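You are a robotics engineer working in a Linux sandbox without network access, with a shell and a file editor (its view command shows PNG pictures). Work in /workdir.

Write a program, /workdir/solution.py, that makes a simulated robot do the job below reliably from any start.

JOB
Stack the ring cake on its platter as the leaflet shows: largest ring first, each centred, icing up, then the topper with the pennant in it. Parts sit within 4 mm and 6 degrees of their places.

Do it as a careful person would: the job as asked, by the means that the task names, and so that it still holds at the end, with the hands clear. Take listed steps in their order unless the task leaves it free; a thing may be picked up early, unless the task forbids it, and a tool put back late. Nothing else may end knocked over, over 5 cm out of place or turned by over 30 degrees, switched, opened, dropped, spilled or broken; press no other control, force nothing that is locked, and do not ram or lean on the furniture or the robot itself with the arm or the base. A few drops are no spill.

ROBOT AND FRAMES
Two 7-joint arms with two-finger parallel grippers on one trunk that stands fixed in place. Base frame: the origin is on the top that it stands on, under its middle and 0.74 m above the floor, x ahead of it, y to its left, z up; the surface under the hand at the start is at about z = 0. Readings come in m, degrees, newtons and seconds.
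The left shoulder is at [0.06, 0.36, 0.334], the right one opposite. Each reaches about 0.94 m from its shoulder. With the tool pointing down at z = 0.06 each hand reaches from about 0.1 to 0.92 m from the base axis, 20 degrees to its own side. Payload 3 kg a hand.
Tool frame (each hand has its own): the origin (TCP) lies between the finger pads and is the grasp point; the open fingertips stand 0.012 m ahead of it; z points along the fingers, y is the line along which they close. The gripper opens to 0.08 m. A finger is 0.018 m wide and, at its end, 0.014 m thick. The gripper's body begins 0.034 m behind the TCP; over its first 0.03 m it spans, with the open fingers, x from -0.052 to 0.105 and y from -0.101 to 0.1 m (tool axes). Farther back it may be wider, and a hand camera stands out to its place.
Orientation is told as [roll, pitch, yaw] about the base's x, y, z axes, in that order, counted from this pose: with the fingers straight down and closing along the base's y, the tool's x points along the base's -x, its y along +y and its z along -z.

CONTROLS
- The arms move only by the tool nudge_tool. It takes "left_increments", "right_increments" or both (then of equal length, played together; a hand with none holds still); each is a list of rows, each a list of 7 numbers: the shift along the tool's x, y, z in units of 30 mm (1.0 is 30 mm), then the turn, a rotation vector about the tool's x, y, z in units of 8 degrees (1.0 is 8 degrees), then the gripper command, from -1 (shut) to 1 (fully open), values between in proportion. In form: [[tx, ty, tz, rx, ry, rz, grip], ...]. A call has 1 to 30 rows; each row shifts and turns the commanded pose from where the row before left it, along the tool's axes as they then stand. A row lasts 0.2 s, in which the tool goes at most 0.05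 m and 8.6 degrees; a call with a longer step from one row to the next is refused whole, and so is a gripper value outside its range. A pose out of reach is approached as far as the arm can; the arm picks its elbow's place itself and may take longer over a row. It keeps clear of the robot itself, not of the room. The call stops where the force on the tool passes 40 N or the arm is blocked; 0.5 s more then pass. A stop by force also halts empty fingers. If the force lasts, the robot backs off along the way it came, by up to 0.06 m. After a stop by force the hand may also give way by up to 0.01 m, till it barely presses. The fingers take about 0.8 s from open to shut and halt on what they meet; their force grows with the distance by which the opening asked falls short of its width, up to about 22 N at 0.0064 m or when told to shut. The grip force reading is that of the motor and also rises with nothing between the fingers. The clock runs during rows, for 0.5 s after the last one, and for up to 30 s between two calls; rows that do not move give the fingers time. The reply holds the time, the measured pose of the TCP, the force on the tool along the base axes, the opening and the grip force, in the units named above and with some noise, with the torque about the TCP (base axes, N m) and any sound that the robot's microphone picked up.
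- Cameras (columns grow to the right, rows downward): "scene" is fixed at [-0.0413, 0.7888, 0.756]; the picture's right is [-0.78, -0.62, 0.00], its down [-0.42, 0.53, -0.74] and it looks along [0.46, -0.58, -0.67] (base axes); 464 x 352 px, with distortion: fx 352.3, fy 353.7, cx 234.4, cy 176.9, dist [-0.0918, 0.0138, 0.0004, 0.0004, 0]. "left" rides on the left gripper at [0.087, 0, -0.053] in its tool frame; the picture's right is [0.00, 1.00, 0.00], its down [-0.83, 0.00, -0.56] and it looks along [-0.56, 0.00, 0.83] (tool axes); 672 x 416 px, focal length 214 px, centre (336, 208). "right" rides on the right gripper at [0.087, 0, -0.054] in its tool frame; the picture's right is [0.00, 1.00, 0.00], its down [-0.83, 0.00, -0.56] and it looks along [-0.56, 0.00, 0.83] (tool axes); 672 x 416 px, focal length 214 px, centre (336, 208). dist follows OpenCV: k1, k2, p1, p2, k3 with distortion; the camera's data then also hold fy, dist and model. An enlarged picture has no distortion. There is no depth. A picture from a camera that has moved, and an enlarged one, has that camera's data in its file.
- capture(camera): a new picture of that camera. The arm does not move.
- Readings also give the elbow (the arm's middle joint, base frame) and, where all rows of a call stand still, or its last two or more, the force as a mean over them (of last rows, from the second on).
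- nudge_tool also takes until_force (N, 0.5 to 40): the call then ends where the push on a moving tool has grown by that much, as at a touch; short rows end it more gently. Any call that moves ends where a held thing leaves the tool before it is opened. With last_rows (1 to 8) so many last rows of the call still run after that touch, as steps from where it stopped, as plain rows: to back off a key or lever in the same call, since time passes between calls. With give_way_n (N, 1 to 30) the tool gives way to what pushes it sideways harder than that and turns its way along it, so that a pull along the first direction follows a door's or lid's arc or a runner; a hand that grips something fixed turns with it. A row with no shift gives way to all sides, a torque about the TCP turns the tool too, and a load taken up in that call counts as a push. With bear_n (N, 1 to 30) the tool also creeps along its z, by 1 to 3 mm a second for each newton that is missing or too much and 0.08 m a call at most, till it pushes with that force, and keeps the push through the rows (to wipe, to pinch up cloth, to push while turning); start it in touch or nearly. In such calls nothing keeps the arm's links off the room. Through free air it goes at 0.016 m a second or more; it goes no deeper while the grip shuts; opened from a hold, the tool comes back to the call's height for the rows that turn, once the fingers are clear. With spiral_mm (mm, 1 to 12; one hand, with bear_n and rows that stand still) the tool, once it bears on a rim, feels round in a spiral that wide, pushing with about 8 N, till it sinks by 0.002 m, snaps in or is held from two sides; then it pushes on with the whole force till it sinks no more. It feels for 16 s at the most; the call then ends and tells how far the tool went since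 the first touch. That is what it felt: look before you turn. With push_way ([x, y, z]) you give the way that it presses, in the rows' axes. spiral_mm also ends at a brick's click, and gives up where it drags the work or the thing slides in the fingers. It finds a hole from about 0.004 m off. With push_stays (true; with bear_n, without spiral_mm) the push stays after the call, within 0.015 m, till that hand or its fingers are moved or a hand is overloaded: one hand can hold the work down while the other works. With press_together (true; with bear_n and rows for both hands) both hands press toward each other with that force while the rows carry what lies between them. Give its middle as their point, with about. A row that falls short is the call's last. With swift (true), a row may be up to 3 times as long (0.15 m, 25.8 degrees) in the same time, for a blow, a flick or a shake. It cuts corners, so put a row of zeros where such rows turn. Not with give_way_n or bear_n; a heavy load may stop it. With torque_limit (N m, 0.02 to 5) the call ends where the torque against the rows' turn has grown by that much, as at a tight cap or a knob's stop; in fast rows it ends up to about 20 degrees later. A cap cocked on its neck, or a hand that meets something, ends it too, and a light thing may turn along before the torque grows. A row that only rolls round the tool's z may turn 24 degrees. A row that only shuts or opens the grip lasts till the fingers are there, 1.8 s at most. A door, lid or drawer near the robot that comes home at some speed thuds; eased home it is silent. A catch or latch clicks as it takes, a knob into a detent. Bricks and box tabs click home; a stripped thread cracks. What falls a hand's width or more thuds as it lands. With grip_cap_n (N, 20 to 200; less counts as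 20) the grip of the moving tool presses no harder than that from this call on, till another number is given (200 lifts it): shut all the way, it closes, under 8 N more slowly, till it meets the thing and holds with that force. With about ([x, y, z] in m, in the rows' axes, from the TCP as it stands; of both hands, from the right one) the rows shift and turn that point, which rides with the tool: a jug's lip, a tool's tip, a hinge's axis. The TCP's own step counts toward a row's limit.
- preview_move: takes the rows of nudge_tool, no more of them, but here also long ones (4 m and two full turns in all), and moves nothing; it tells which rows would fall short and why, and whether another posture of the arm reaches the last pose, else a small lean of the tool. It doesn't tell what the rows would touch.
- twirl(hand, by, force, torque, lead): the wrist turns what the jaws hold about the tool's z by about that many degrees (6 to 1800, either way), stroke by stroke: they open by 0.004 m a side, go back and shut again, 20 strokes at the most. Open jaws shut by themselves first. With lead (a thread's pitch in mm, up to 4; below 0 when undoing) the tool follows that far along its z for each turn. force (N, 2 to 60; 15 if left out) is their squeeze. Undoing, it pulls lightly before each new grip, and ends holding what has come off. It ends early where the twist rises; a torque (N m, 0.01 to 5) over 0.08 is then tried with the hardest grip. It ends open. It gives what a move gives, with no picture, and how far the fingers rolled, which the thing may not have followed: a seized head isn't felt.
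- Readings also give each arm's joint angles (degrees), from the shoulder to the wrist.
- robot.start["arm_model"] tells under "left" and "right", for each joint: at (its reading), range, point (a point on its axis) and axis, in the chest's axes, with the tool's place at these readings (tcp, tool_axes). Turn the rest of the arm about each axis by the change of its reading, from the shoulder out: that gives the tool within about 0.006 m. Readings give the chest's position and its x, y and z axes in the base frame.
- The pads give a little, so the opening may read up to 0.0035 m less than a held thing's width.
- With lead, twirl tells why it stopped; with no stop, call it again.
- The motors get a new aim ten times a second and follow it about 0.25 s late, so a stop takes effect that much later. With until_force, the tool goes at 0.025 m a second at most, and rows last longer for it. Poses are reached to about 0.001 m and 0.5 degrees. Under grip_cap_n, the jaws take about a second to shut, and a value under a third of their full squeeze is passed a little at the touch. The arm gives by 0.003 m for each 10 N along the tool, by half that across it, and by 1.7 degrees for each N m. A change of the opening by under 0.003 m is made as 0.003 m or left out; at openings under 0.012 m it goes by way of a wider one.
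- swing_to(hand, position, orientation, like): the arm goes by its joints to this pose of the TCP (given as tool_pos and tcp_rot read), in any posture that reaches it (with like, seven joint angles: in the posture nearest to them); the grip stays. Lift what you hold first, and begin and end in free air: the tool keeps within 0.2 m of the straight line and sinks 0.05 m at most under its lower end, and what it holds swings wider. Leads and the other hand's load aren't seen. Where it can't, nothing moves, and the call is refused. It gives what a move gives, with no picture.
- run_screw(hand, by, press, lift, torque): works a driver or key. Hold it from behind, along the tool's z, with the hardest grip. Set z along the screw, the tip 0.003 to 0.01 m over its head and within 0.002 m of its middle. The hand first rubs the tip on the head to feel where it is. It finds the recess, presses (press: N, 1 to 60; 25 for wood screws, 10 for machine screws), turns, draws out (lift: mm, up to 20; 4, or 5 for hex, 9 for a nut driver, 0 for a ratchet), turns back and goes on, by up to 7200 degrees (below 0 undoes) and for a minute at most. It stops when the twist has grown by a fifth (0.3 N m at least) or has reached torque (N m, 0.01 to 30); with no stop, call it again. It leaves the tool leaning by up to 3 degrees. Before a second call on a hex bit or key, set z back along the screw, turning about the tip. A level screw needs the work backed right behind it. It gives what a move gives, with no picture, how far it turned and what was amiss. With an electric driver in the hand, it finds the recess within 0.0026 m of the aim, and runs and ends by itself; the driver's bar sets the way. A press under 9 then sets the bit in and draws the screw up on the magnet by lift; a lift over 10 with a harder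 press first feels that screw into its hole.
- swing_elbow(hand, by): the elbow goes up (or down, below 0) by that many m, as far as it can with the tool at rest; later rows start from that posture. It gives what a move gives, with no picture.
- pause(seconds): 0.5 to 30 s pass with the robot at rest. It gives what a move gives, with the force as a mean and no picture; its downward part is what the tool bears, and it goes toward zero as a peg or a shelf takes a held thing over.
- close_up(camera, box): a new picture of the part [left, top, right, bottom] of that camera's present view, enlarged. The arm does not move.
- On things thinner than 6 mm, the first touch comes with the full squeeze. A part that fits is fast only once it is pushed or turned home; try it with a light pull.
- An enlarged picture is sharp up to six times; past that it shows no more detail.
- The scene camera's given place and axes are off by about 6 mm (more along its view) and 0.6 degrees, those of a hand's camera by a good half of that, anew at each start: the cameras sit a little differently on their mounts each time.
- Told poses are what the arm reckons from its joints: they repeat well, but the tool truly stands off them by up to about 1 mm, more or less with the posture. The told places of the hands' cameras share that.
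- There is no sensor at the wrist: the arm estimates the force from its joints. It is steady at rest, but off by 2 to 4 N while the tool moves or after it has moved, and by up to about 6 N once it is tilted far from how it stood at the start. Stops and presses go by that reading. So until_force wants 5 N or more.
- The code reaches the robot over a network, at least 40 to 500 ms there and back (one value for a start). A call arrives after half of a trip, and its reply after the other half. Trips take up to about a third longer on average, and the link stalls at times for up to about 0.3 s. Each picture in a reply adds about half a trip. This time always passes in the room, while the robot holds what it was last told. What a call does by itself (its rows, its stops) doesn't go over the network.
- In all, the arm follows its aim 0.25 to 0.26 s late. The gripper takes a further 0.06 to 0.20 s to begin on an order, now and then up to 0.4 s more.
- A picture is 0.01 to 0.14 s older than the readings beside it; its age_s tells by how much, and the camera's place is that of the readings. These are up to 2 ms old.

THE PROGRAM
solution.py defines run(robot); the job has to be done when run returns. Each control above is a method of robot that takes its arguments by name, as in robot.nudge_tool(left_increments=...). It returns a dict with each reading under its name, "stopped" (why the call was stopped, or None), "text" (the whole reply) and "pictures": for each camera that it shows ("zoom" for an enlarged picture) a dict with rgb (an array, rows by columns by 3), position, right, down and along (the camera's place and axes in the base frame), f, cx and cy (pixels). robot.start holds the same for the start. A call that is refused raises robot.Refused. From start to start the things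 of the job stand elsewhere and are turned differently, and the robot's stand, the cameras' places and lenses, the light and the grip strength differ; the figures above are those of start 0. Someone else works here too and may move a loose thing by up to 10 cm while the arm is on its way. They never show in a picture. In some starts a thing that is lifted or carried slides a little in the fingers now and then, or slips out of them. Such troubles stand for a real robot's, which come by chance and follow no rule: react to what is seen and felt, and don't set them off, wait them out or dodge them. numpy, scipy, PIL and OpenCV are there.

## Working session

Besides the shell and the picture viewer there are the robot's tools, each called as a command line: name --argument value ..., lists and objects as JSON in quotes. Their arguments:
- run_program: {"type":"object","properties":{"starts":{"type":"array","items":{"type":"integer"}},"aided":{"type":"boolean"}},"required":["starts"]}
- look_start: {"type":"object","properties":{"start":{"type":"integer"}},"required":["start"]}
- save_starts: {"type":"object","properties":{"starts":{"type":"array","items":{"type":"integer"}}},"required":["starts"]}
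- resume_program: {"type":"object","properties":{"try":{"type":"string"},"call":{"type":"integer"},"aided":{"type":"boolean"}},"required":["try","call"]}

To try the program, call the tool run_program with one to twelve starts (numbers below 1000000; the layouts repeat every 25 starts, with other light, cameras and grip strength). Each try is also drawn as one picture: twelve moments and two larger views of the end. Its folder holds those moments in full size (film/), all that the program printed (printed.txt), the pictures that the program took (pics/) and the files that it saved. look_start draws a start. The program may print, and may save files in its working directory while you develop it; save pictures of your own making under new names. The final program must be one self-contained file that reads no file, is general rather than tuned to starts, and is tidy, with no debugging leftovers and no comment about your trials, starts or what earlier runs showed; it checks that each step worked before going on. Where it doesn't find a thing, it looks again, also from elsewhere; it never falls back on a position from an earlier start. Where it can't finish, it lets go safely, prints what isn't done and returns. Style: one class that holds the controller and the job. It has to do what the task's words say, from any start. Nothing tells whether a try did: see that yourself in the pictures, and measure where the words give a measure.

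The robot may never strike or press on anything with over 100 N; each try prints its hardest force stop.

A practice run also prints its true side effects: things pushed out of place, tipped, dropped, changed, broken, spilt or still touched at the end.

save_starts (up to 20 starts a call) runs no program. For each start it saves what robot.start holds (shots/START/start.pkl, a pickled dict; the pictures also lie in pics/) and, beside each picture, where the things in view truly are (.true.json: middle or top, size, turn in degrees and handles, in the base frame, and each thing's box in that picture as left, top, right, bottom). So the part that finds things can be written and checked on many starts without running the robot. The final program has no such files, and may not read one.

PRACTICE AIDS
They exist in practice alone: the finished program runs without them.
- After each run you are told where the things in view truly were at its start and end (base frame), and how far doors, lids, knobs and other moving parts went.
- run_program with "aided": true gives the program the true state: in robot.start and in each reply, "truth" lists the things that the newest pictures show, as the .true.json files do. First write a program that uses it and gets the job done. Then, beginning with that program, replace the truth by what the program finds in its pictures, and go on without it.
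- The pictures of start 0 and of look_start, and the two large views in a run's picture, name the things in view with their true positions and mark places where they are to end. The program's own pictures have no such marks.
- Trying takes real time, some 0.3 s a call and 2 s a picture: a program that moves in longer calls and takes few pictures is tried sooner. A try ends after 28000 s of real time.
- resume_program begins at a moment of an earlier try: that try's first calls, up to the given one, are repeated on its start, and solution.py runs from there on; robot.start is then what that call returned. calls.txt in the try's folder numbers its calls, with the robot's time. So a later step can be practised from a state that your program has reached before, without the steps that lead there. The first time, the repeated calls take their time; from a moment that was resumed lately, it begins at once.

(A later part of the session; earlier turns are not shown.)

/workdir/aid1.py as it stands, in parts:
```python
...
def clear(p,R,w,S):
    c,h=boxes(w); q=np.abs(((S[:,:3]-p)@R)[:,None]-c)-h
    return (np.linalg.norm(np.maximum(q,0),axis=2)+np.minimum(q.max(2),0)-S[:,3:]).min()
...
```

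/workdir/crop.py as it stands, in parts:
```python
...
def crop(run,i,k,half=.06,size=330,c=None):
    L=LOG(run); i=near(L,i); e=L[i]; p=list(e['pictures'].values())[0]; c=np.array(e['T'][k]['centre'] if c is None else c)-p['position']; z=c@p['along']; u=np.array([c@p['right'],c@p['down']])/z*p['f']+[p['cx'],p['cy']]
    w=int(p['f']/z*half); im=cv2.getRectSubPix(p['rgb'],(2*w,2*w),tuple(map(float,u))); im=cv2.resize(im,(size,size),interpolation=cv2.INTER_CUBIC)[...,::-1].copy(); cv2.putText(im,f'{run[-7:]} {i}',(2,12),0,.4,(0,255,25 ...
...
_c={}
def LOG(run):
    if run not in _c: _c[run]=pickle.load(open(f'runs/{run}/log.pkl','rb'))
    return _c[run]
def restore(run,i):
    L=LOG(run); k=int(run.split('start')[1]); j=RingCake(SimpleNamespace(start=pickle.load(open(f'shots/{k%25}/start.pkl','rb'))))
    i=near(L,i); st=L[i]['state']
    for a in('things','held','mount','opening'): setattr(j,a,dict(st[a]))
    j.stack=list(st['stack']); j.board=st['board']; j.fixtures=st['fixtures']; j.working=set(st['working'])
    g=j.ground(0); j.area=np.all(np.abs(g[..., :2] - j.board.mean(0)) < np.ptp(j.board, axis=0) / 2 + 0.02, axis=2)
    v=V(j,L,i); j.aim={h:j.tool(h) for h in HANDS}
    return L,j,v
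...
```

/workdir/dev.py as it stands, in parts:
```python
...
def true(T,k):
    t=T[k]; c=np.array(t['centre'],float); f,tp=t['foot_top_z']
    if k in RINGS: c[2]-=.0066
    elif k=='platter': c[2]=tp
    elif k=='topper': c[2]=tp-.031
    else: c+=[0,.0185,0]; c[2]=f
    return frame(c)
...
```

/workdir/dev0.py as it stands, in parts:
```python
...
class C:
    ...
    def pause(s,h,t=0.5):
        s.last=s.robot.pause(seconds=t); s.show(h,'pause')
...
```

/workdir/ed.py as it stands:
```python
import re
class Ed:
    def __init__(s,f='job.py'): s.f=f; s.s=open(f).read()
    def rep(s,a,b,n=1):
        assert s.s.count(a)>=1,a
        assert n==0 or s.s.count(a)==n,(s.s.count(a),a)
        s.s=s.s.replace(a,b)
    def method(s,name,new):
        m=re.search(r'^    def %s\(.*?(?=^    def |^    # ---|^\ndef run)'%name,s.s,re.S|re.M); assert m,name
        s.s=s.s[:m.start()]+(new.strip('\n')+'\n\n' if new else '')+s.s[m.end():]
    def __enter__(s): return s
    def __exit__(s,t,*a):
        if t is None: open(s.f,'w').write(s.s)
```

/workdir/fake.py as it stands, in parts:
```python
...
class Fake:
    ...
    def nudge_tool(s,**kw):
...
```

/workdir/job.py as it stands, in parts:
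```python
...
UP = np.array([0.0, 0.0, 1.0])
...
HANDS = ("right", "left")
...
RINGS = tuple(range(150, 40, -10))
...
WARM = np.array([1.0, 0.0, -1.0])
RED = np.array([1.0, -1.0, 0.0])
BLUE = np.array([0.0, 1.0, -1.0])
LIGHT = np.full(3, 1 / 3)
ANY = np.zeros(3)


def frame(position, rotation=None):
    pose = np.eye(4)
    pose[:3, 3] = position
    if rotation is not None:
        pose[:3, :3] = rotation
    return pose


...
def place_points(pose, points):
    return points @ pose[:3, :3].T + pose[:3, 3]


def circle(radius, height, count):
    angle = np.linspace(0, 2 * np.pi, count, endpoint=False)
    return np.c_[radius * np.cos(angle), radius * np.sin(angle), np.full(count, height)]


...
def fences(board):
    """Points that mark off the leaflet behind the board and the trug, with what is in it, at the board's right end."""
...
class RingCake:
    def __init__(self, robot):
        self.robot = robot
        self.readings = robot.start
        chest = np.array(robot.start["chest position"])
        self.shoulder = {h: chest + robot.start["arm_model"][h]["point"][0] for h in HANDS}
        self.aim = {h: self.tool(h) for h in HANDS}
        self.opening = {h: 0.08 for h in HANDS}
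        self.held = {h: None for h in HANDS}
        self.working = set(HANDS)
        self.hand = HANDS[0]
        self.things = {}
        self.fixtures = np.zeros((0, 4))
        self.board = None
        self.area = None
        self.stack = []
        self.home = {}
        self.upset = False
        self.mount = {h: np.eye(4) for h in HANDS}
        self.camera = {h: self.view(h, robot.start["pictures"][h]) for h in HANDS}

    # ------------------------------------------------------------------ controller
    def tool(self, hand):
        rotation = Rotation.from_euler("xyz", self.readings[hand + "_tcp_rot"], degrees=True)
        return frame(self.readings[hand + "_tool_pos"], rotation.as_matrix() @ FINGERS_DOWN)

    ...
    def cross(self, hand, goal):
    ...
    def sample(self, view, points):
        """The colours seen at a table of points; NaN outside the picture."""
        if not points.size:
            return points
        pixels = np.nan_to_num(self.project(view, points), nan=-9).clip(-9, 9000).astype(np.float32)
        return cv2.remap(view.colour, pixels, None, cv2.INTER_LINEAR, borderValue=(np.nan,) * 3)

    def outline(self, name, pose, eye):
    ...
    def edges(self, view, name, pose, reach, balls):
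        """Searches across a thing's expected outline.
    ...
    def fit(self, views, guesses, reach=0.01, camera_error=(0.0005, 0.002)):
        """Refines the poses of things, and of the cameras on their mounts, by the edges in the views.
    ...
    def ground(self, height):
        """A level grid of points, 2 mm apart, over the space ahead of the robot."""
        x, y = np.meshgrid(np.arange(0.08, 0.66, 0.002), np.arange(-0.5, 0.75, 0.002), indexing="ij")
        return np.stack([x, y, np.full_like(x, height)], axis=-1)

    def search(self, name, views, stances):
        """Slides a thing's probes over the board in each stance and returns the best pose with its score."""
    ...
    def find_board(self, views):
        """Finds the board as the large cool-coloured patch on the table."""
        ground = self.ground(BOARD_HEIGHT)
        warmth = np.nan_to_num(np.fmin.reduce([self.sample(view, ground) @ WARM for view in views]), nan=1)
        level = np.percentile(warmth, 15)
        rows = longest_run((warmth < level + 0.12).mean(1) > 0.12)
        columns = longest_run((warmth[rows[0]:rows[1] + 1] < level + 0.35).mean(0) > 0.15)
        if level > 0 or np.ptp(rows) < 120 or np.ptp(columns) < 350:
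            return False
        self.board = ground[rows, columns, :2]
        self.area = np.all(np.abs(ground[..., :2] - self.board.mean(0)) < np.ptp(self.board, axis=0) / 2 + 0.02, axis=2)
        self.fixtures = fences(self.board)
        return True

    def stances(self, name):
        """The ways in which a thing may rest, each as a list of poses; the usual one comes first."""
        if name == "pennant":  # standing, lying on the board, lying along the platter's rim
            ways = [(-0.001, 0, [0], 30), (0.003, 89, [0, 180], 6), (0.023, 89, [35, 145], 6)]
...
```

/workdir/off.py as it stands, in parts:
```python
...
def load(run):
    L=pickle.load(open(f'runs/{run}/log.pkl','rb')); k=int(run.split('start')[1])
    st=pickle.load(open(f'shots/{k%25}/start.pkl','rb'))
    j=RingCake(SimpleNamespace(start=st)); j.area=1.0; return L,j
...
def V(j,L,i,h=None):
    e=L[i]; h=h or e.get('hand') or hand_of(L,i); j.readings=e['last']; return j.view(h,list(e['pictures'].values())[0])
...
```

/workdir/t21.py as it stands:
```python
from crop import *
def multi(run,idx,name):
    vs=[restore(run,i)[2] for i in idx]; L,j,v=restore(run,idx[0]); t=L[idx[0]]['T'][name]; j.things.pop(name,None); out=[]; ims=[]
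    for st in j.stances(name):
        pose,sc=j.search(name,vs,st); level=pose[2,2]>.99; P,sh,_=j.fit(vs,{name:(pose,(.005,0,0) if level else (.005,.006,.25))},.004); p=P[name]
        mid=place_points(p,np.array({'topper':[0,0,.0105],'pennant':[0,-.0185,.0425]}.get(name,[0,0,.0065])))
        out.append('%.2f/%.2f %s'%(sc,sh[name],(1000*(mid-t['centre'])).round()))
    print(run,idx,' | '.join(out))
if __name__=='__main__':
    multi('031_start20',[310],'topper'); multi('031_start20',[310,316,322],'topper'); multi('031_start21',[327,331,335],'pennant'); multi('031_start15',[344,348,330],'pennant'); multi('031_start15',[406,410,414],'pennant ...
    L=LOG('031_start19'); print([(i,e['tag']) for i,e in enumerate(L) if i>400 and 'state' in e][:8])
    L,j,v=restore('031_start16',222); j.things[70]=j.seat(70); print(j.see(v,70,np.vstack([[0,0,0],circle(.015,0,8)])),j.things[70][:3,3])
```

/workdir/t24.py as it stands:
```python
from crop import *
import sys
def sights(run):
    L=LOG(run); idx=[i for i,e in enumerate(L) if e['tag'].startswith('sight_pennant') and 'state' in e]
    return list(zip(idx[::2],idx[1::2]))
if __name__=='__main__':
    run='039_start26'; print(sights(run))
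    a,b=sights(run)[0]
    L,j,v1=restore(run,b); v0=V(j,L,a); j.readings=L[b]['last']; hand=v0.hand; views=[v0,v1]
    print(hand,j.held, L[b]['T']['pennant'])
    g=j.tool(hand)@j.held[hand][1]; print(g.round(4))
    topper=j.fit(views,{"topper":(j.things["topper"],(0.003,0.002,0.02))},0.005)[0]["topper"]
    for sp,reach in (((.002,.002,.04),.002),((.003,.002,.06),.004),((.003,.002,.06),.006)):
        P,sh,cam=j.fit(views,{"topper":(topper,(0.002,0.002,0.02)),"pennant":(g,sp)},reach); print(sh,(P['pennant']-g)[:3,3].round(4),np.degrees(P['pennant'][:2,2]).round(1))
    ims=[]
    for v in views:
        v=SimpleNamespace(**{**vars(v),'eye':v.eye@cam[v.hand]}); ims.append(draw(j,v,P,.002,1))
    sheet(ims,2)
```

View /workdir/m1.png

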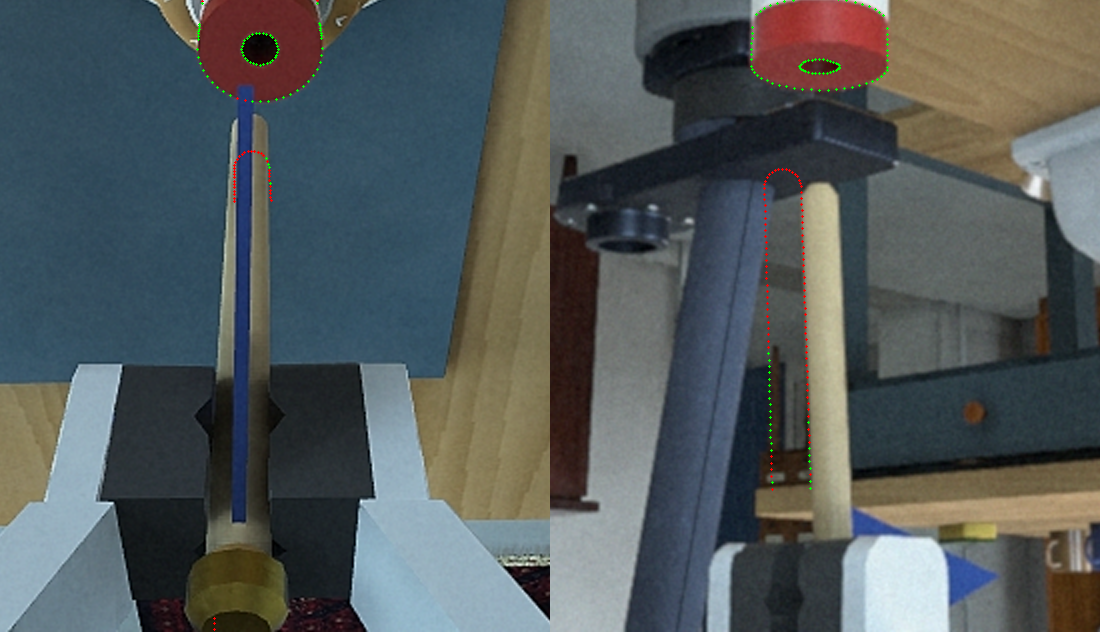

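```bash
cd /workdir; cat > t26.py <<'E'
from crop import *
import glob,crop
for d in sorted(glob.glob('runs/03[1-9]_start*'))+sorted(glob.glob('runs/02[6-9]_start*'))+sorted(glob.glob('runs/030_start*')):
    run=d[5:]
    try: L=LOG(run)
    except Exception: continue
    idx=[i for i,e in enumerate(L) if e['tag'].startswith('survey') and 'state' in e]
    if len(idx)<6: crop._c.clear(); continue
    k=int(run.split('start')[1]); j=RingCake(SimpleNamespace(start=pickle.load(open(f'shots/{k%25}/start.pkl','rb')))); out=[]
    for i in idx[:2]:
        v=V(j,L,i); T=L[idx[-1]]['T']; y0=T['platter']['centre'][1]-.25
        g=j.ground(.005); m=(g[...,0]>.22)&(g[...,0]<.5)&(g[...,1]>-.27+y0)&(g[...,1]<.56+y0)
        c=j.sample(v,g)[m]; c=c[np.isfinite(c).all(1)]; w=c@WARM; b=np.median(c[w<np.percentile(w,40)],0)
        P=np.vstack([place_points(true(L[idx[-1]],r),circle(r/2000-.0084,.011,30)) for r in RINGS]); rc=j.sample(v,P[None])[0]; rc=np.nanmedian(rc,0)
        out.append('%s board W%.2f R%.2f L%.2f ring W%.2f R%.2f L%.2f'%(v.hand[0],b@WARM,b@RED,b@LIGHT,rc@WARM,rc@RED,rc@LIGHT))
    print(run,' | '.join(out)); crop._c.clear()
E
python t26.py 2>&1 | awk '!s[substr($1,5)]++'
```

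```text
031_start15 r board W-0.10 R-0.13 L4.52 ring W1.02 R0.38 L4.80 | l board W-0.18 R-0.17 L4.34 ring W0.90 R0.32 L4.69
031_start16 r board W-0.25 R-0.19 L4.23 ring W0.88 R0.33 L4.57 | l board W-0.18 R-0.15 L4.21 ring W0.88 R0.34 L4.63
031_start17 r board W-0.22 R-0.16 L4.36 ring W0.90 R0.35 L4.65 | l board W-0.23 R-0.16 L4.40 ring W0.80 R0.31 L4.85
031_start18 r board W-0.30 R-0.22 L4.39 ring W0.81 R0.29 L4.72 | l board W-0.34 R-0.23 L4.17 ring W0.74 R0.28 L4.48
031_start19 r board W-0.33 R-0.23 L4.41 ring W0.77 R0.26 L4.69 | l board W-0.32 R-0.22 L4.38 ring W0.77 R0.28 L4.65
031_start20 r board W-0.22 R-0.18 L4.27 ring W0.97 R0.35 L4.74 | l board W-0.25 R-0.20 L4.38 ring W0.91 R0.33 L4.73
031_start21 r board W-0.29 R-0.23 L4.40 ring W0.80 R0.25 L4.86 | l board W-0.29 R-0.24 L4.43 ring W0.72 R0.22 L4.90
031_start22 r board W-0.26 R-0.21 L4.37 ring W0.93 R0.33 L4.71 | l board W-0.21 R-0.18 L4.17 ring W0.80 R0.29 L4.67
039_start23 r board W-0.26 R-0.18 L4.36 ring W0.82 R0.32 L4.59 | l board W-0.28 R-0.18 L4.49 ring W0.79 R0.33 L4.75
039_start24 r board W-0.28 R-0.20 L4.33 ring W0.83 R0.32 L4.61 | l board W-0.27 R-0.18 L4.33 ring W0.80 R0.32 L4.65
039_start26 r board W-0.49 R-0.34 L4.28 ring W0.60 R0.16 L4.66 | l board W-0.41 R-0.28 L4.35 ring W0.67 R0.23 L4.68
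039_start27 r board W-0.28 R-0.19 L4.35 ring W0.82 R0.29 L4.75 | l board W-0.23 R-0.16 L4.45 ring W0.81 R0.33 L4.83
```

save_starts --starts '[25,26,27,28,29,30,31,32,33,34,35,36,37,38,39,40,41,42,43,44]'

```text
shots/25: start.pkl, pics/000_scene.true.json, pics/000_right.true.json, pics/000_left.true.json
shots/26: start.pkl, pics/000_scene.true.json, pics/000_right.true.json, pics/000_left.true.json
shots/27: start.pkl, pics/000_scene.true.json, pics/000_right.true.json, pics/000_left.true.json
shots/28: start.pkl, pics/000_scene.true.json, pics/000_right.true.json, pics/000_left.true.json
shots/29: start.pkl, pics/000_scene.true.json, pics/000_right.true.json, pics/000_left.true.json
shots/30: start.pkl, pics/000_scene.true.json, pics/000_right.true.json, pics/000_left.true.json
shots/31: start.pkl, pics/000_scene.true.json, pics/000_right.true.json, pics/000_left.true.json
shots/32: start.pkl, pics/000_scene.true.json, pics/000_right.true.json, pics/000_left.true.json
shots/33: start.pkl, pics/000_scene.true.json, pics/000_right.true.json, pics/000_left.true.json
shots/34: start.pkl, pics/000_scene.true.json, pics/000_right.true.json, pics/000_left.true.json
shots/35: start.pkl, pics/000_scene.true.json, pics/000_right.true.json, pics/000_left.true.json
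shots/36: start.pkl, pics/000_scene.true.json, pics/000_right.true.json, pics/000_left.true.json
shots/37: start.pkl, pics/000_scene.true.json, pics/000_right.true.json, pics/000_left.true.json
shots/38: start.pkl, pics/000_scene.true.json, pics/000_right.true.json, pics/000_left.true.json
shots/39: start.pkl, pics/000_scene.true.json, pics/000_right.true.json, pics/000_left.true.json
shots/40: start.pkl, pics/000_scene.true.json, pics/000_right.true.json, pics/000_left.true.json
shots/41: start.pkl, pics/000_scene.true.json, pics/000_right.true.json, pics/000_left.true.json
shots/42: start.pkl, pics/000_scene.true.json, pics/000_right.true.json, pics/000_left.true.json
shots/43: start.pkl, pics/000_scene.true.json, pics/000_right.true.json, pics/000_left.true.json
shots/44: start.pkl, pics/000_scene.true.json, pics/000_right.true.json, pics/000_left.true.json
```

save_starts --starts '[45,46,47,48,49,50,51,52,53,54,55,56,57,58,59,60,61,62,63,64]'

```text
shots/45: start.pkl, pics/000_scene.true.json, pics/000_right.true.json, pics/000_left.true.json
shots/46: start.pkl, pics/000_scene.true.json, pics/000_right.true.json, pics/000_left.true.json
shots/47: start.pkl, pics/000_scene.true.json, pics/000_right.true.json, pics/000_left.true.json
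shots/48: start.pkl, pics/000_scene.true.json, pics/000_right.true.json, pics/000_left.true.json
shots/49: start.pkl, pics/000_scene.true.json, pics/000_right.true.json, pics/000_left.true.json
shots/50: start.pkl, pics/000_scene.true.json, pics/000_right.true.json, pics/000_left.true.json
shots/51: start.pkl, pics/000_scene.true.json, pics/000_right.true.json, pics/000_left.true.json
shots/52: start.pkl, pics/000_scene.true.json, pics/000_right.true.json, pics/000_left.true.json
shots/53: start.pkl, pics/000_scene.true.json, pics/000_right.true.json, pics/000_left.true.json
shots/54: start.pkl, pics/000_scene.true.json, pics/000_right.true.json, pics/000_left.true.json
shots/55: start.pkl, pics/000_scene.true.json, pics/000_right.true.json, pics/000_left.true.json
shots/56: start.pkl, pics/000_scene.true.json, pics/000_right.true.json, pics/000_left.true.json
shots/57: start.pkl, pics/000_scene.true.json, pics/000_right.true.json, pics/000_left.true.json
shots/58: start.pkl, pics/000_scene.true.json, pics/000_right.true.json, pics/000_left.true.json
shots/59: start.pkl, pics/000_scene.true.json, pics/000_right.true.json, pics/000_left.true.json
shots/60: start.pkl, pics/000_scene.true.json, pics/000_right.true.json, pics/000_left.true.json
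shots/61: start.pkl, pics/000_scene.true.json, pics/000_right.true.json, pics/000_left.true.json
shots/62: start.pkl, pics/000_scene.true.json, pics/000_right.true.json, pics/000_left.true.json
shots/63: start.pkl, pics/000_scene.true.json, pics/000_right.true.json, pics/000_left.true.json
shots/64: start.pkl, pics/000_scene.true.json, pics/000_right.true.json, pics/000_left.true.json
```

```bash
cd /workdir; cat > t27.py <<'E'
from off import *
import json,os
rows=[]
for k in sorted(map(int,os.listdir('shots'))):
    st=pickle.load(open(f'shots/{k}/start.pkl','rb')); j=RingCake(SimpleNamespace(start=st))
    T=json.load(open(f'shots/{k}/pics/000_scene.true.json')); T=T if isinstance(T,list) else T.get('things',T)
    pl=[t for t in T if 'platter' in t['name']][0]; y0=pl.get('centre',pl.get('middle'))[1]-.25
    r=[k]
    for h in HANDS:
        v=j.camera[h]; g=j.ground(.005); m=(g[...,0]>.22)&(g[...,0]<.5)&(g[...,1]>-.27+y0)&(g[...,1]<.56+y0)
        c=j.sample(v,g)[m]; c=c[np.isfinite(c).all(1)]; w=c@WARM; b=np.median(c[w<np.percentile(w,40)],0); r+=[b@WARM,b@RED,b@LIGHT]
    rows.append(r)
R=np.array(rows); print(R[:,1:].mean(0).round(2),R[:,1:].std(0).round(2),R[:,1:].min(0).round(2),R[:,1:].max(0).round(2))
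o=np.argsort(R[:,1]+R[:,4]); print(R[o[:6]].round(2)); print(R[o[-6:]].round(2))
o=np.argsort(R[:,3]+R[:,6]); print(R[o[:3]].round(2)); print(R[o[-3:]].round(2))
E
python t27.py
```

```text
Traceback (most recent call last):
  File "/workdir/t27.py", line 11, in <module>
    c=j.sample(v,g)[m]; c=c[np.isfinite(c).all(1)]; w=c@WARM; b=np.median(c[w<np.percentile(w,40)],0); r+=[b@WARM,b@RED,b@LIGHT]
                                                                              ~~~~~~~~~~~~~^^^^^^
IndexError: index -1 is out of bounds for axis 0 with size 0
```

```bash
cd /workdir; sed -i 's/; w=c@WARM; b=np.median(c\[w<np.percentile(w,40)\],0);/; w=c@WARM; b=np.median(c[w<np.percentile(w,40)],0) if len(w)>2000 else np.full(3,np.nan);/; s/R\[:,1:\].mean(0)/np.nanmean(R[:,1:],0)/; s/R\[:,1:\].std(0)/np.nanstd(R[:,1:],0)/; s/R\[:,1:\].min(0)/np.nanmin(R[:,1:],0)/; s/R\[:,1:\].max(0)/np.nanmax(R[:,1:],0)/; s/np.argsort(R\[:,1\]+R\[:,4\])/np.argsort(np.nan_to_num(np.nanmean(R[:,[1,4]],1),nan=-.25))/; s/np.argsort(R\[:,3\]+R\[:,6\])/np.argsort(np.nan_to_num(np.nanmean(R[:,[3,6]],1),nan=4.3))/' t27.py; python -W ignore t27.py
```

```text
Traceback (most recent call last):
  File "/workdir/t27.py", line 7, in <module>
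    pl=[t for t in T if 'platter' in t['name']][0]; y0=pl.get('centre',pl.get('middle'))[1]-.25
       ~~~~~~~~~~~~~~~~~~~~~~~~~~~~~~~~~~~~~~~~^^^
IndexError: list index out of range
```

```bash
cd /workdir; sed -i "s/    pl=\[t for t in T.*/    y0=-.02/" t27.py; python -W ignore t27.py
```

```text
[-0.26 -0.2   4.27 -0.27 -0.2   4.3 ] [0.08 0.04 0.13 0.07 0.04 0.1 ] [-0.48 -0.33  4.01 -0.49 -0.33  4.02] [-0.08 -0.12  4.52 -0.14 -0.11  4.51]
[[31.   -0.43 -0.31  4.11 -0.49 -0.33  4.21]
 [26.   -0.48 -0.33  4.13 -0.42 -0.28  4.3 ]
 [32.   -0.43 -0.28  4.37 -0.39 -0.24  4.39]
 [64.   -0.38 -0.25  4.39 -0.34 -0.23  4.28]
 [14.   -0.35 -0.23  4.3  -0.37 -0.24  4.32]
 [30.   -0.37 -0.27  4.33 -0.32 -0.22  4.24]]
[[57.   -0.22 -0.17  4.39 -0.14 -0.11  4.2 ]
 [59.   -0.14 -0.13  4.36 -0.21 -0.16  4.34]
 [48.   -0.18 -0.16  4.14 -0.15 -0.13  4.11]
 [28.   -0.12 -0.12  4.27 -0.19 -0.17  4.29]
 [47.     nan   nan   nan -0.15 -0.12  4.2 ]
 [15.   -0.08 -0.12  4.52 -0.18 -0.17  4.34]]
[[52.   -0.18 -0.15  4.02 -0.22 -0.18  4.12]
 [44.   -0.28 -0.22  4.01 -0.36 -0.25  4.18]
 [ 8.   -0.17 -0.16  4.02 -0.24 -0.18  4.19]]
[[49.   -0.26 -0.22  4.43 -0.26 -0.2   4.45]
 [56.   -0.25 -0.22  4.4  -0.27 -0.21  4.51]
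 [12.   -0.41 -0.28  4.49 -0.27 -0.19  4.45]]
```

```bash
cd /workdir; cp job.py job_v4.py; cat > e1.py <<'E'
from ed import Ed
with Ed() as e:
    e.rep('ANY = np.zeros(3)\n','ANY = np.zeros(3)\nBOARD_COLOUR = np.array([0.0, 0.20, 0.26])\n')
    e.rep('''        self.mount = {h: np.eye(4) for h in HANDS}
''','''        self.mount = {h: np.eye(4) for h in HANDS}
        self.cast = {h: np.zeros(3, np.float32) for h in HANDS}
''')
    e.rep('''        """The colours seen at a table of points; NaN outside the picture."""''','''        """The colours seen at a table of points, freed of the camera's colour cast; NaN outside the picture."""''')
    e.rep('''borderValue=(np.nan,) * 3)
''','''borderValue=(np.nan,) * 3) - self.cast[view.hand]
''')
    e.rep('''        """Finds the board as the large cool-coloured patch on the table."""''','''        """Finds the board as the large cool-coloured patch on the table, and each camera's colour cast on it."""''')
    e.rep('if level > 0 or np.ptp(rows)','if level > 0.15 or np.ptp(rows)')
    e.rep('''        self.fixtures = fences(self.board)
''','''        self.fixtures = fences(self.board)
        for view in views:
            colours = self.sample(view, ground)[self.area]
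            bare = colours[colours @ WARM < np.nanpercentile(colours @ WARM, 50)]
            self.cast[view.hand] += np.median(bare, axis=0) - BOARD_COLOUR
''')
with Ed('crop.py') as e:
    e.rep("    v=V(j,L,i); j.aim","    b=(j.board,j.area,j.fixtures); j.find_board([V(j,L,n) for n in [n for n,x in enumerate(L) if x['tag'].startswith('survey') and 'state' in x][:2]]); j.board,j.area,j.fixtures=b\n    v=V(j,L,i); j.aim")
E
python e1.py; python t24.py; cat > t28.py <<'E'
from t24 import *
import glob,crop
for d in sorted(glob.glob('runs/03[1-9]_start*')):
    run=d[5:]
    try: L=LOG(run); S=sights(run)
    except Exception: continue
    if not S or not any(e['tag'].startswith('survey') for e in L): crop._c.clear(); continue
    out=[]
    for a,b in S[:2]:
        L,j,v1=restore(run,b); v0=V(j,L,a); j.readings=L[b]['last']; hand=v0.hand; views=[v0,v1]
        if not j.held[hand]: continue
        g=j.tool(hand)@j.held[hand][1]
        topper=j.fit(views,{"topper":(j.things["topper"],(0.003,0.002,0.02))},0.005)[0]["topper"]
        aside=np.cross(j.tool(hand)[:3,1],UP)
        fits=[j.fit(views,{"topper":(topper,(0.002,0.002,0.02)),"pennant":(frame(y*aside-z*UP)@g,(.002,.002,.04))},.002) for y in (0,-.003,.003) for z in (0,.003,.006)]
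        P,sh,cam=max(fits,key=lambda f:f[1]['pennant']); s='%.2f'%sh['pennant']
        for v in views:
            v=SimpleNamespace(**{**vars(v),'eye':v.eye@cam[v.hand]}); p,n,o,px=j.edges(v,'pennant',P['pennant'],.002,np.zeros((0,4))); c=j.sample(v,(p-n*.0007)[None])[0]
            s+=' W%s'%np.percentile(c@WARM,[10,50]).round(2)
        out.append(s)
    print(run,np.round([j.cast[h]@WARM for h in HANDS],2),' | '.join(out)); crop._c.clear()
E
python t28.py
```

```text
[(380, 381), (388, 389), (396, 397)]
right {'right': ('pennant', array([[ 3.59138801e-03, -9.99993512e-01,  2.79130740e-04,
        -3.76823284e-04],
       [-9.99984233e-01, -3.59014941e-03,  4.31792498e-03,
         0.00000000e+00],
       [-4.31689484e-03, -2.94633683e-04, -9.99990639e-01,
         7.11029412e-02],
       [ 0.00000000e+00,  0.00000000e+00,  0.00000000e+00,
         1.00000000e+00]])), 'left': None} {'name': 'cake pennant', 'centre': [0.303, 0.232, 0.261], 'size': [0.046, 0.009, 0.084], 'yaw': -92.0, 'tilt': 3, 'foot_top_z': [0.218, 0.305]}
[[ 1.000e+00  3.600e-03  9.000e-04  3.038e-01]
 [-3.600e-03  1.000e+00  1.500e-03  2.518e-01]
 [-9.000e-04 -1.500e-03  1.000e+00  2.194e-01]
 [ 0.000e+00  0.000e+00  0.000e+00  1.000e+00]]
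{'topper': np.float64(0.9377431906614786), 'pennant': np.float64(0.8451612903225807)} [0.0004 0.0015 0.0005] [ 1.4 -2.1]
{'topper': np.float64(0.9375), 'pennant': np.float64(0.8451612903225807)} [0.0005 0.0017 0.0005] [ 0.6 -2.9]
{'topper': np.float64(0.9375), 'pennant': np.float64(0.8387096774193549)} [0.0005 0.0017 0.0005] [ 0.5 -3. ]
031_start18 [-0.03 -0.07] 0.97 W[0.32 0.4 ] W[0.36 0.4 ] | 0.83 W[-0.12  0.42] W[0.3  0.38]
031_start22 [0.02 0.05] 0.84 W[0.22 0.57] W[0.35 0.38] | 0.82 W[0.23 0.55] W[0.37 0.4 ]
039_start16 [0.02 0.09] 0.92 W[0.22 0.33] W[0.3  0.38] | 0.94 W[0.08 0.3 ] W[0.3  0.41]
039_start17 [0.05 0.04] 0.84 W[-0.71  0.35] W[0.3  0.35] | 0.93 W[-0.6  0.4] W[0.31 0.36]
039_start23 [0.01 0.01] 0.89 W[-0.81  0.37] W[0.3  0.33] | 0.84 W[-0.79  0.49] W[0.3  0.33]
039_start26 [-0.23 -0.14] 0.87 W[-0.7   0.41] W[0.33 0.37] | 0.95 W[-0.62  0.41] W[0.32 0.37]
039_start27 [-0.01  0.04] 0.85 W[-0.69 -0.2 ] W[0.3  0.41] | 0.89 W[-0.65  0.2 ] W[0.3  0.46]
```

```bash
cd /workdir; cat > e1.py <<'E'
from ed import Ed
with Ed() as e:
    e.rep('''            strength *= ((inside @ WARM > 0.3) & (inside @ RED < 0.6)) | (contrast @ BLUE < 0)[:, None]
''','''            golden = (inside @ WARM > (0.3 if name in RINGS else 0.15)) & (inside @ RED < 0.6)
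            strength *= golden | (contrast @ BLUE < 0)[:, None]
''')
E
python e1.py; python t28.py; cat > t29.py <<'E'
from crop import *
import glob,crop
seen=set()
for d in sorted(glob.glob('runs/03[1-9]_start*')):
    run=d[5:]
    try: L=LOG(run)
    except Exception: continue
    idx=[i for i,e in enumerate(L) if e['tag'].startswith('survey') and 'state' in e]
    if len(idx)<6 or run[4:] in seen: crop._c.clear(); continue
    seen.add(run[4:])
    k=[i for i,e in enumerate(L) if e['tag'].startswith('pick') and 'state' in e][0]
    L,j,v=restore(run,k); views=[V(j,L,i) for i in idx]
    out=[]
    for name in ('pennant','topper'):
        pose,sc=j.search(name,views,j.stances(name)[0]); t=true(L[idx[-1]],name)
        for sp in ((.005,0,0),(.005,0,.03))[:1+(name=='pennant')]:
            P,sh,_=j.fit(views,{name:(pose,sp)},.004); out.append('%s %.2f/%.2f %s %s'%(name[0],sc,sh[name],((P[name]-t)[:2,3]*1000).round(1),np.degrees(P[name][:2,2]).round(1)))
    print(run,L[idx[-1]]['T']['pennant']['tilt'],' | '.join(out)); crop._c.clear()
E
python t29.py; python - <<'E'
from t21 import *
for i in (414,420,426,432): multi('039_start26',[i],'pennant')
E
```

```text
031_start18 [-0.03 -0.07] 0.99 W[0.32 0.4 ] W[0.36 0.4 ] | 0.83 W[-0.13  0.43] W[0.3  0.38]
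031_start22 [0.02 0.05] 0.85 W[0.22 0.57] W[0.35 0.38] | 0.82 W[0.22 0.56] W[0.37 0.39]
039_start16 [0.02 0.09] 1.00 W[0.22 0.33] W[0.3  0.39] | 0.95 W[0.08 0.3 ] W[0.3  0.41]
039_start17 [0.05 0.04] 0.90 W[-0.71  0.35] W[0.3  0.35] | 0.95 W[-0.57  0.41] W[0.31 0.35]
039_start23 [0.01 0.01] 0.90 W[-0.81  0.37] W[0.3  0.33] | 0.88 W[-0.79  0.49] W[0.3  0.33]
039_start26 [-0.23 -0.14] 0.95 W[-0.71  0.41] W[0.33 0.37] | 0.95 W[-0.62  0.41] W[0.32 0.37]
039_start27 [-0.01  0.04] 0.87 W[-0.63  0.34] W[0.3  0.41] | 0.92 W[-0.65  0.18] W[0.3  0.45]
031_start15 2 p 0.96/0.65 [-0.5  0.1] [0. 0.] | p 0.96/0.71 [-0.9  1.5] [ 0.4 -1.8] | t 1.00/0.80 [-0.9 -0.3] [0. 0.]
031_start16 2 p 0.95/0.63 [-0.   0.7] [0. 0.] | p 0.95/0.72 [0.3 2.4] [-0.3 -2.2] | t 1.00/0.78 [-0.1  0.2] [0. 0.]
031_start17 2 p 0.95/0.72 [-0.1 -0.7] [0. 0.] | p 0.95/0.78 [-0.2  0.7] [ 0.  -1.8] | t 1.00/0.83 [-0.3 -0.7] [0. 0.]
031_start18 2 p 0.96/0.71 [-0.2  0.6] [0. 0.] | p 0.96/0.79 [0.3 1.9] [-0.  -1.9] | t 1.00/0.81 [0.2 0.1] [0. 0.]
031_start19 2 p 0.95/0.68 [-0.4  0.8] [0. 0.] | p 0.95/0.77 [-0.3  2.1] [-0.  -1.8] | t 1.00/0.80 [0.  0.5] [0. 0.]
031_start20 2 p 0.95/0.76 [-0.5 -0.2] [0. 0.] | p 0.95/0.84 [-0.6  1.3] [-0.1 -2.1] | t 1.00/0.78 [-0.1 -0.2] [0. 0.]
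031_start21 2 p 0.97/0.71 [-0.9  0.8] [0. 0.] | p 0.97/0.79 [-0.6  1.9] [-0.  -1.8] | t 1.00/0.79 [-0.3  0.4] [0. 0.]
031_start22 2 p 0.95/0.72 [-0.3  0.5] [0. 0.] | p 0.95/0.79 [-0.4  1.9] [ 0.1 -1.9] | t 1.00/0.84 [ 0.3 -0.1] [0. 0.]
039_start23 2 p 0.94/0.83 [ 0.2 -0.4] [0. 0.] | p 0.94/0.90 [0.5 1. ] [-0.3 -2.1] | t 1.00/0.86 [ 0.5 -0.4] [0. 0.]
039_start24 2 p 0.96/0.79 [-0.3 -0.2] [0. 0.] | p 0.96/0.86 [-0.5  1.3] [ 0.1 -2. ] | t 1.00/0.86 [ 0.2 -0.1] [0. 0.]
039_start26 2 p 0.97/0.63 [0.2 0.5] [0. 0.] | p 0.97/0.71 [-0.7  2. ] [ 0.6 -1.8] | t 1.00/0.81 [1.1 0.4] [0. 0.]
039_start27 2 p 0.95/0.71 [-1.3 -0. ] [0. 0.] | p 0.95/0.81 [-1.1  1.4] [-0.2 -2. ] | t 1.00/0.81 [-1.  -0.3] [0. 0.]
039_start26 [414] 0.76/0.75 [ 1. -8. 40.] | 0.91/1.00 [ 1. -1. -0.] | 0.85/1.00 [ 2. -1. 11.]
039_start26 [420] 0.72/0.82 [-21. -19.  40.] | 0.90/0.97 [ 1.  0. -1.] | 0.85/0.86 [ 1. -1.  4.]
039_start26 [426] 0.62/0.00 [-170.  -58.   40.] | 0.87/0.98 [ 2. -2. -3.] | 0.85/0.97 [-1.  4.  6.]
039_start26 [432] 0.58/0.00 [-160.    2.   40.] | 0.89/0.83 [ 2.  2. -0.] | 0.79/0.71 [ 74. -13.  12.]
```

```bash
cd /workdir; for r in 039_start17 039_start23; do echo == $r; sed -n '/PLAN 70/,/PLAN topper/p' runs/$r/out.txt | grep -v "see platter" | cut -c1-170 | head -48; done; grep -h -A1 "^   grip 0.0\(65\|55\|45\)" runs/03[1-9]*/out.txt | grep "grip" | awk '{print $2,$3,$4}' | sort | awk '{printf "%s/%s/%s  ",$1,$2,$3} END{print ""}'
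```

```text
== 039_start17
PLAN 70 ('left', ([0.467, 0.309, 0.021], -30, 18), ([0.302, 0.198, 0.145], -60, 18)) 351.4 209
   see 70 1.00 -0.7,0.2,-0.4 
   see 70 1.00 -0.5,0.5,-0.4 
   ! 370.9 nudge_tool stopped in row 2 (left hand): the held thing left the tool; the commanded pose is now the measured one None 
   grip 0.065 0.0597 9.0 z 0.02 
   held 70 0.89 UNSEEN [0.465, 0.311, 0.012] tilt 0 yaw -90.0 0.0651 0.1
   LOST 70 [0.4669, 0.3099, 0.0907] 380.0
   SPOT 70 True 1.00 0.2,-0.8,-0.4 231
   check 70 FAIL 164.7,110.2,-124.0 true 165.0,111.0,-19.6 0 384.4
   see 80 1.00 -0.8,-0.1,-0.4 
   check 80  0.9,1.3,0.0 true 1.0,1.0,91.4 0 389.5
PLAN 70 ('left', ([0.467, 0.309, 0.021], -30, 18), ([0.301, 0.197, 0.145], -60, 18)) 389.5 235
   see 70 1.00 -0.3,-0.6,-0.4 
   see 70 1.00 -0.4,-0.0,-0.4 
   ! 403.1 nudge_tool stopped in row 2 (left hand): the held thing left the tool; the commanded pose is now the measured one None 
   grip 0.065 0.0601 9.2 z 0.0202 
   held 70 0.91 d -0.1,0.6,0.0 err -0.5,0.5,0.2 tilt 0.7/0 0.0651 1.2
   INJECT 70 [0.2999, 0.1964, 0.1579] call 247
   held 70 0.57 d 0.0,0.0,0.0 err 0.1,1.9,13.2 tilt 0.2/0 0.0651 0.1
   LOST 70 [0.3, 0.1968, 0.1987] 424.8
   see 70 1.00 -0.2,0.1,-0.4 
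   check 70  -0.6,-2.4,0.0 true -1.0,-3.0,104.4 0 429.3
PLAN 60 ('left', ([0.333, 0.498, 0.021], 0, 18), ([0.301, 0.198, 0.158], -45, 18)) 429.3 264
   see 60 1.00 -0.4,0.3,-0.4 
   see 60 1.00 -0.7,0.3,-0.4 
   ! 442.9 nudge_tool stopped in row 2 (left hand): the held thing left the tool; the commanded pose is now the measured one None 
   grip 0.055 0.0491 8.5 z 0.0204 
   held 60 0.93 UNSEEN [0.33, 0.498, 0.012] tilt 0 yaw -90.0 0.0554 0.1
   LOST 60 [0.3312, 0.4978, 0.0908] 452.2
   SPOT 60 True 1.00 0.1,0.3,-0.4 284
   check 60 FAIL 30.7,298.8,-137.0 true 30.0,298.0,-19.6 0 458.0
   see 70 1.00 -0.1,0.1,-0.4 
   check 70  -0.6,-2.5,0.0 true -1.0,-3.0,104.4 0 463.9
PLAN 60 ('left', ([0.333, 0.498, 0.021], 0, 18), ([0.301, 0.198, 0.158], -45, 18)) 463.9 288
   see 60 1.00 -0.4,0.8,-0.4 
   see 60 0.99 -0.8,0.4,-0.4 
   ! 477.5 nudge_tool stopped in row 2 (left hand): the held thing left the tool; the commanded pose is now the measured one None 
   grip 0.055 0.0538 2.1 z 0.0204 
   held 60 0.98 d -0.4,0.5,-0.0 err -0.6,-0.2,-0.3 tilt 0.8/0 0.0534 1.9
   ! 482.1 nudge_tool None thud 
   INJECT 60 [0.3498, 0.3302, 0.136] call 300
   held 60 0.07 UNSEEN [0.35, 0.335, 0.012] tilt 0 yaw -114.0 0.0546 0.0
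   LOST 60 [0.3498, 0.33, 0.176] 498.4
   SPOT 60 True 1.00 -0.3,-0.6,-0.4 317
   check 60 FAIL 50.3,134.8,-137.0 true 50.0,135.0,-19.6 0 503.3
   see 70 1.00 -0.1,0.3,-0.4 
   check 70  -0.5,-2.4,0.0 true -1.0,-3.0,104.4 0 508.8
PLAN 60 ('left', ([0.352, 0.336, 0.021], 30, 18), ([0.302, 0.199, 0.158], -15, 18)) 508.8 321
== 039_start23
PLAN 70 ('left', ([0.468, 0.359, 0.021], -30, 18), ([0.303, 0.248, 0.145], -30, 18)) 328.5 200
   see 70 1.00 0.4,-0.0,-0.4 
   see 70 1.00 -0.2,0.3,-0.4 
   grip 0.065 0.0653 1.8 z 0.0204 
   held 70 0.92 d 0.3,-0.2,0.0 err -0.1,0.1,-0.1 tilt 1.1/0 0.065 1.0
   INJECT 70 [0.4668, 0.3591, 0.0498] call 214
   held 70 0.88 UNSEEN [0.465, 0.36, 0.012] tilt 0 yaw -90.0 0.065 0.1
   LOST 70 [0.4664, 0.359, 0.0902] 366.2
   SPOT 70 True 1.00 1.5,-0.2,-0.4 231
   check 70 FAIL 165.6,110.1,-124.0 true 165.0,110.0,-19.6 0 370.3
   see 80 1.00 0.7,-0.1,-0.4 
   check 80  -0.2,1.2,0.0 true 0.0,1.0,91.4 0 375.4
PLAN 70 ('left', ([0.469, 0.359, 0.021], -30, 18), ([0.303, 0.248, 0.145], -30, 18)) 375.4 235
   see 70 1.00 0.5,0.1,-0.4 
   see 70 0.99 -0.1,0.1,-0.4 
   ! 389.0 nudge_tool stopped in row 2 (left hand): the held thing left the tool; the commanded pose is now the measured one None 
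   grip 0.065 0.0574 8.1 z 0.0203 
   held 70 0.93 d -0.1,-0.1,0.0 err -0.1,-0.0,0.6 tilt 1.0/0 0.0644 1.4
   see 70 1.00 0.3,-0.0,-0.4 
   check 70  1.1,0.2,0.0 true 2.0,0.0,104.4 0 404.0
PLAN 60 ('left', ([0.334, 0.549, 0.021], 30, 18), ([0.304, 0.249, 0.158], -15, 18)) 404.0 255
   see 60 0.97 0.4,0.2,-0.4 
   see 60 1.00 -0.1,-0.1,-0.4 
   grip 0.055 0.0554 1.4 z 0.0206 
   held 60 0.91 d -0.3,-0.1,-0.0 err 0.1,-0.5,-0.0 tilt 0.9/0 0.0554 1.1
   INJECT 60 [0.3041, 0.2486, 0.1804] call 267
   held 60 0.18 UNSEEN [0.309, 0.267, 0.149] tilt 0 yaw -132.0 0.0554 0.1
   LOST 60 [0.3039, 0.2492, 0.2205] 438.6
   see 60 0.98 0.1,0.3,-0.4 
   check 60 FAIL 7.9,17.3,0.0 true 9.0,17.0,117.4 0 442.6
PLAN 60 ('left', ([0.311, 0.267, 0.158], -15, 18), ([0.334, 0.549, 0.021], 30, 18)) 442.6 284
   ! 453.6 nudge_tool stopped in row 2 (left hand): the held thing left the tool; the commanded pose is now the measured one None 
   grip 0.055 0.0541 2.3 z 0.1576 
   held 60 0.66 d 0.0,0.0,0.0 err -0.2,-0.4,-0.2 tilt 0.0/0 0.0541 1.9
   SPOT 60 True 1.00 0.9,-0.1,-0.4 303
   check 60 FAIL 31.9,298.3,-137.0 true 32.0,298.0,-19.6 0 471.0
   see 70 0.98 0.2,-0.2,-0.4 
   check 70  1.0,-0.1,0.0 true 2.0,0.0,104.4 0 476.6
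PLAN 60 ('left', ([0.335, 0.549, 0.021], 30, 18), ([0.304, 0.249, 0.158], -15, 18)) 476.6 307
   see 60 0.98 0.1,-0.5,-0.4 
   see 60 0.99 -0.2,-0.5,-0.4 
   grip 0.055 0.0554 1.5 z 0.0203 
   held 60 0.88 d -0.0,-0.3,-0.0 err -0.4,0.1,-0.1 tilt 1.0/0 0.0554 0.9
   see 60 1.00 0.6,0.5,-0.4 
   check 60  0.2,0.6,0.0 true 1.0,0.0,117.4 0 504.8
PLAN 50 ('right', ([0.441, -0.205, 0.019], 40, 0), ([0.301, 0.25, 0.168], 100, 0)) 504.8 327
   see 50 0.97 0.1,-1.2,-0.4 
   see 50 0.91 -0.2,-1.6,-0.4 
0.045/0.0394/16.4  0.045/0.0398/9.5  0.045/0.0436/3.3  0.045/0.0438/3.2  0.045/0.044/3.0  0.045/0.0444/2.0  0.045/0.0446/1.7  0.045/0.0449/1.8  0.045/0.045/2.3  0.045/0.0452/1.7  0.045/0.0452/2.6  0.045/0.0453/1.4  0.045/0.0453/1.6  0.045/0.0454/2.1  0.045/0.0454/3.0  0.045/0.0455/2.3  0.045/0.0456/2.1  0.055/0.0491/8.5  0.055/0.0538/2.1  0.055/0.0541/2.3  0.055/0.0543/2.2  0.055/0.0546/2.8  0.055/0.055/2.5  0.055/0.0552/1.4  0.055/0.0553/1.2  0.055/0.0553/1.8  0.055/0.0554/1.1  0.055/0.0554/1.4  0.055/0.0554/1.5  0.055/0.0554/1.5  0.055/0.0555/1.5  0.055/0.0557/1.3  0.055/0.0557/1.7  0.055/0.0558/1.1  0.065/0.0574/8.1  0.065/0.0597/9.0  0.065/0.0601/9.2  0.065/0.0636/1.7  0.065/0.0637/2.4  0.065/0.065/1.4  0.065/0.065/2.5  0.065/0.0653/1.2  0.065/0.0653/1.4  0.065/0.0653/1.8  0.065/0.0655/1.3  0.065/0.0655/1.5  0.065/0.0655/2.2  0.065/0.0656/1.6  0.065/0.0658/1.9  
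```

```bash
cd /workdir; ls runs/039_start17; sed -n '216,226p' runs/039_start17/calls.txt | cut -c1-200; python - <<'E'
from crop import *
L=LOG('039_start17')
for i in range(214,226):
    e=L[i]; r=e['r']; print(i,e['m'],e['tag'],r.get('time'),r.get('left_gripper_width'),r.get('left_gripper_force'),r.get('left_tool_pos'),str(r.get('stopped'))[:40],e['T'][70]['size'])
E
cat exp4.py | head -40
```

```text
calls.txt
film
film.png
log.pkl
out.txt
pics
printed.txt
solution.py
216 365.6 s nudge_tool
217 365.8 s capture
218 366.9 s nudge_tool
219 369.5 s nudge_tool
220 370.9 s nudge_tool
221 373.0 s nudge_tool
222 374.2 s pause
223 375.5 s pause
224 376.7 s pause
225 376.9 s capture
226 378.5 s nudge_tool
214 nudge_tool  363.8 0.08 0.1 [0.4673, 0.3087, 0.0959] None [0.07, 0.07, 0.013]
215 capture pick 70 None None None None None [0.07, 0.07, 0.013]
216 nudge_tool  365.6 0.08 0.1 [0.4669, 0.3088, 0.0505] None [0.07, 0.07, 0.013]
217 capture pick 70 None None None None None [0.07, 0.07, 0.013]
218 nudge_tool  366.9 0.08 0.0 [0.4668, 0.3088, 0.0448] None [0.07, 0.07, 0.013]
219 nudge_tool  369.5 0.08 0.1 [0.4662, 0.3095, 0.0205] None [0.07, 0.07, 0.013]
220 nudge_tool  370.9 0.0597 9.0 [0.4661, 0.3093, 0.02] stopped in row 2 (left hand): the held t [0.07, 0.07, 0.013]
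221 nudge_tool  373.0 0.0651 0.1 [0.4663, 0.3096, 0.0512] None [0.07, 0.07, 0.013]
222 pause  374.2 0.0651 0.0 [0.4663, 0.3095, 0.0511] None [0.07, 0.07, 0.013]
223 pause  375.5 0.0651 0.0 [0.4663, 0.3095, 0.0511] None [0.07, 0.07, 0.013]
224 pause  376.7 0.0651 0.1 [0.4663, 0.3095, 0.0511] None [0.07, 0.07, 0.013]
225 capture see_held 70 None None None None None [0.07, 0.07, 0.013]
from dev import *
def run(robot):
    sys.stdout=open('out.txt','w',buffering=1); spy=Spy(robot); j=resumed(spy,[('031_start22',383,'pennant')]); spy.held='pennant'; h='right'
    def state():
        t=spy.T['pennant']; y=np.radians(t['yaw']); f=np.array([np.cos(y),np.sin(y),0]); return np.array(t['centre']),f,t
    j.find('pennant'); p0=j.things['pennant']; c,f,t=state(); sgn=np.sign(np.cross(f,p0[:3,2])[2]); print(t,p0[:3,1],p0[:3,2])
    for what,out,z,pitch,force,rel,way in (('flag',.018,.064,0,6,0,1),('flag',.018,.064,0,6,90,-1),('flag',.018,.064,0,14,0,1),('stick',0,.045,0,6,0,-1),('stick',0,.045,-10,6,0,1),('stick',0,.03,-20,6,0,-1),('knob',0,.082,-10,6,0,1),('flag',.018,.064,-10,3,0,-1)):
        c,f,t=state(); a=sgn*np.cross(UP,f); spot=c-.0185*f+out*f+(z-.0425)*a; spot[2]=.008
        hd=np.degrees(np.arctan2(f[1],f[0]))+180+rel
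        h,R=max(((hh,facing(hd,pitch)) for hh in HANDS),key=lambda q:j.ease(q[0],frame(spot,q[1])))
        start=frame(spot-TIP_AHEAD*R[:,2],R); j.opening[h]=0
        if not j.travel(h,raised(start,.02)): print('no travel'); continue
        j.lower(h,[raised(start,-.008)],.004); z0=j.tool(h)[2,3]
        j.move(h,[frame(.04*way*f)@j.aim[h]],step=.004,bear_n=force); z1=j.tool(h)[2,3]; j.aim[h]=j.tool(h); j.move(h,[raised(j.aim[h],.06)]); j.look(h)
        c2,f2,t2=state(); print(what,pitch,force,rel,way,'z',round(z0,4),round(z1,4),'moved',round(1000*(c2-c)@f*way),round(1000*(c2-c)@a),'yaw',t2['yaw']-t['yaw'])
```

```bash
cd /workdir; cat > solution.py <<'E'
def run(robot):
    def go(rows):
        r=robot.nudge_tool(left_increments=rows); return r
    def g(w): return [0.]*6+[w/.04-1]
    def show(tag,r): print(tag,r['time'],r['left_gripper_width'],r['left_gripper_force'],str(r['stopped'])[:40])
    for rep in range(2):
        for w in (.072,.068,.065,.0615,):
            show(w,go([g(w)]*2)); show('  p',robot.pause(seconds=.5))
        show('open',go([g(.08)]*2))
    for rep in range(3):
        show('direct',go([g(.063)]*2)); show('  p',robot.pause(seconds=.5)); go([g(.08)]*2)
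    for rep in range(3):
        go([g(.072)]*2); show('staged',go([g(.063)]*2)); show('  p',robot.pause(seconds=.5)); go([g(.08)]*2)
    for rep in range(3):
        show('ramp',go([g(w) for w in (.076,.072,.069,.066,.063,.063)])); show('  p',robot.pause(seconds=.5)); go([g(.08)]*2)
    go([[0,0,-1,0,0,0,1]]*3)
E
```

```text
(no output)
```

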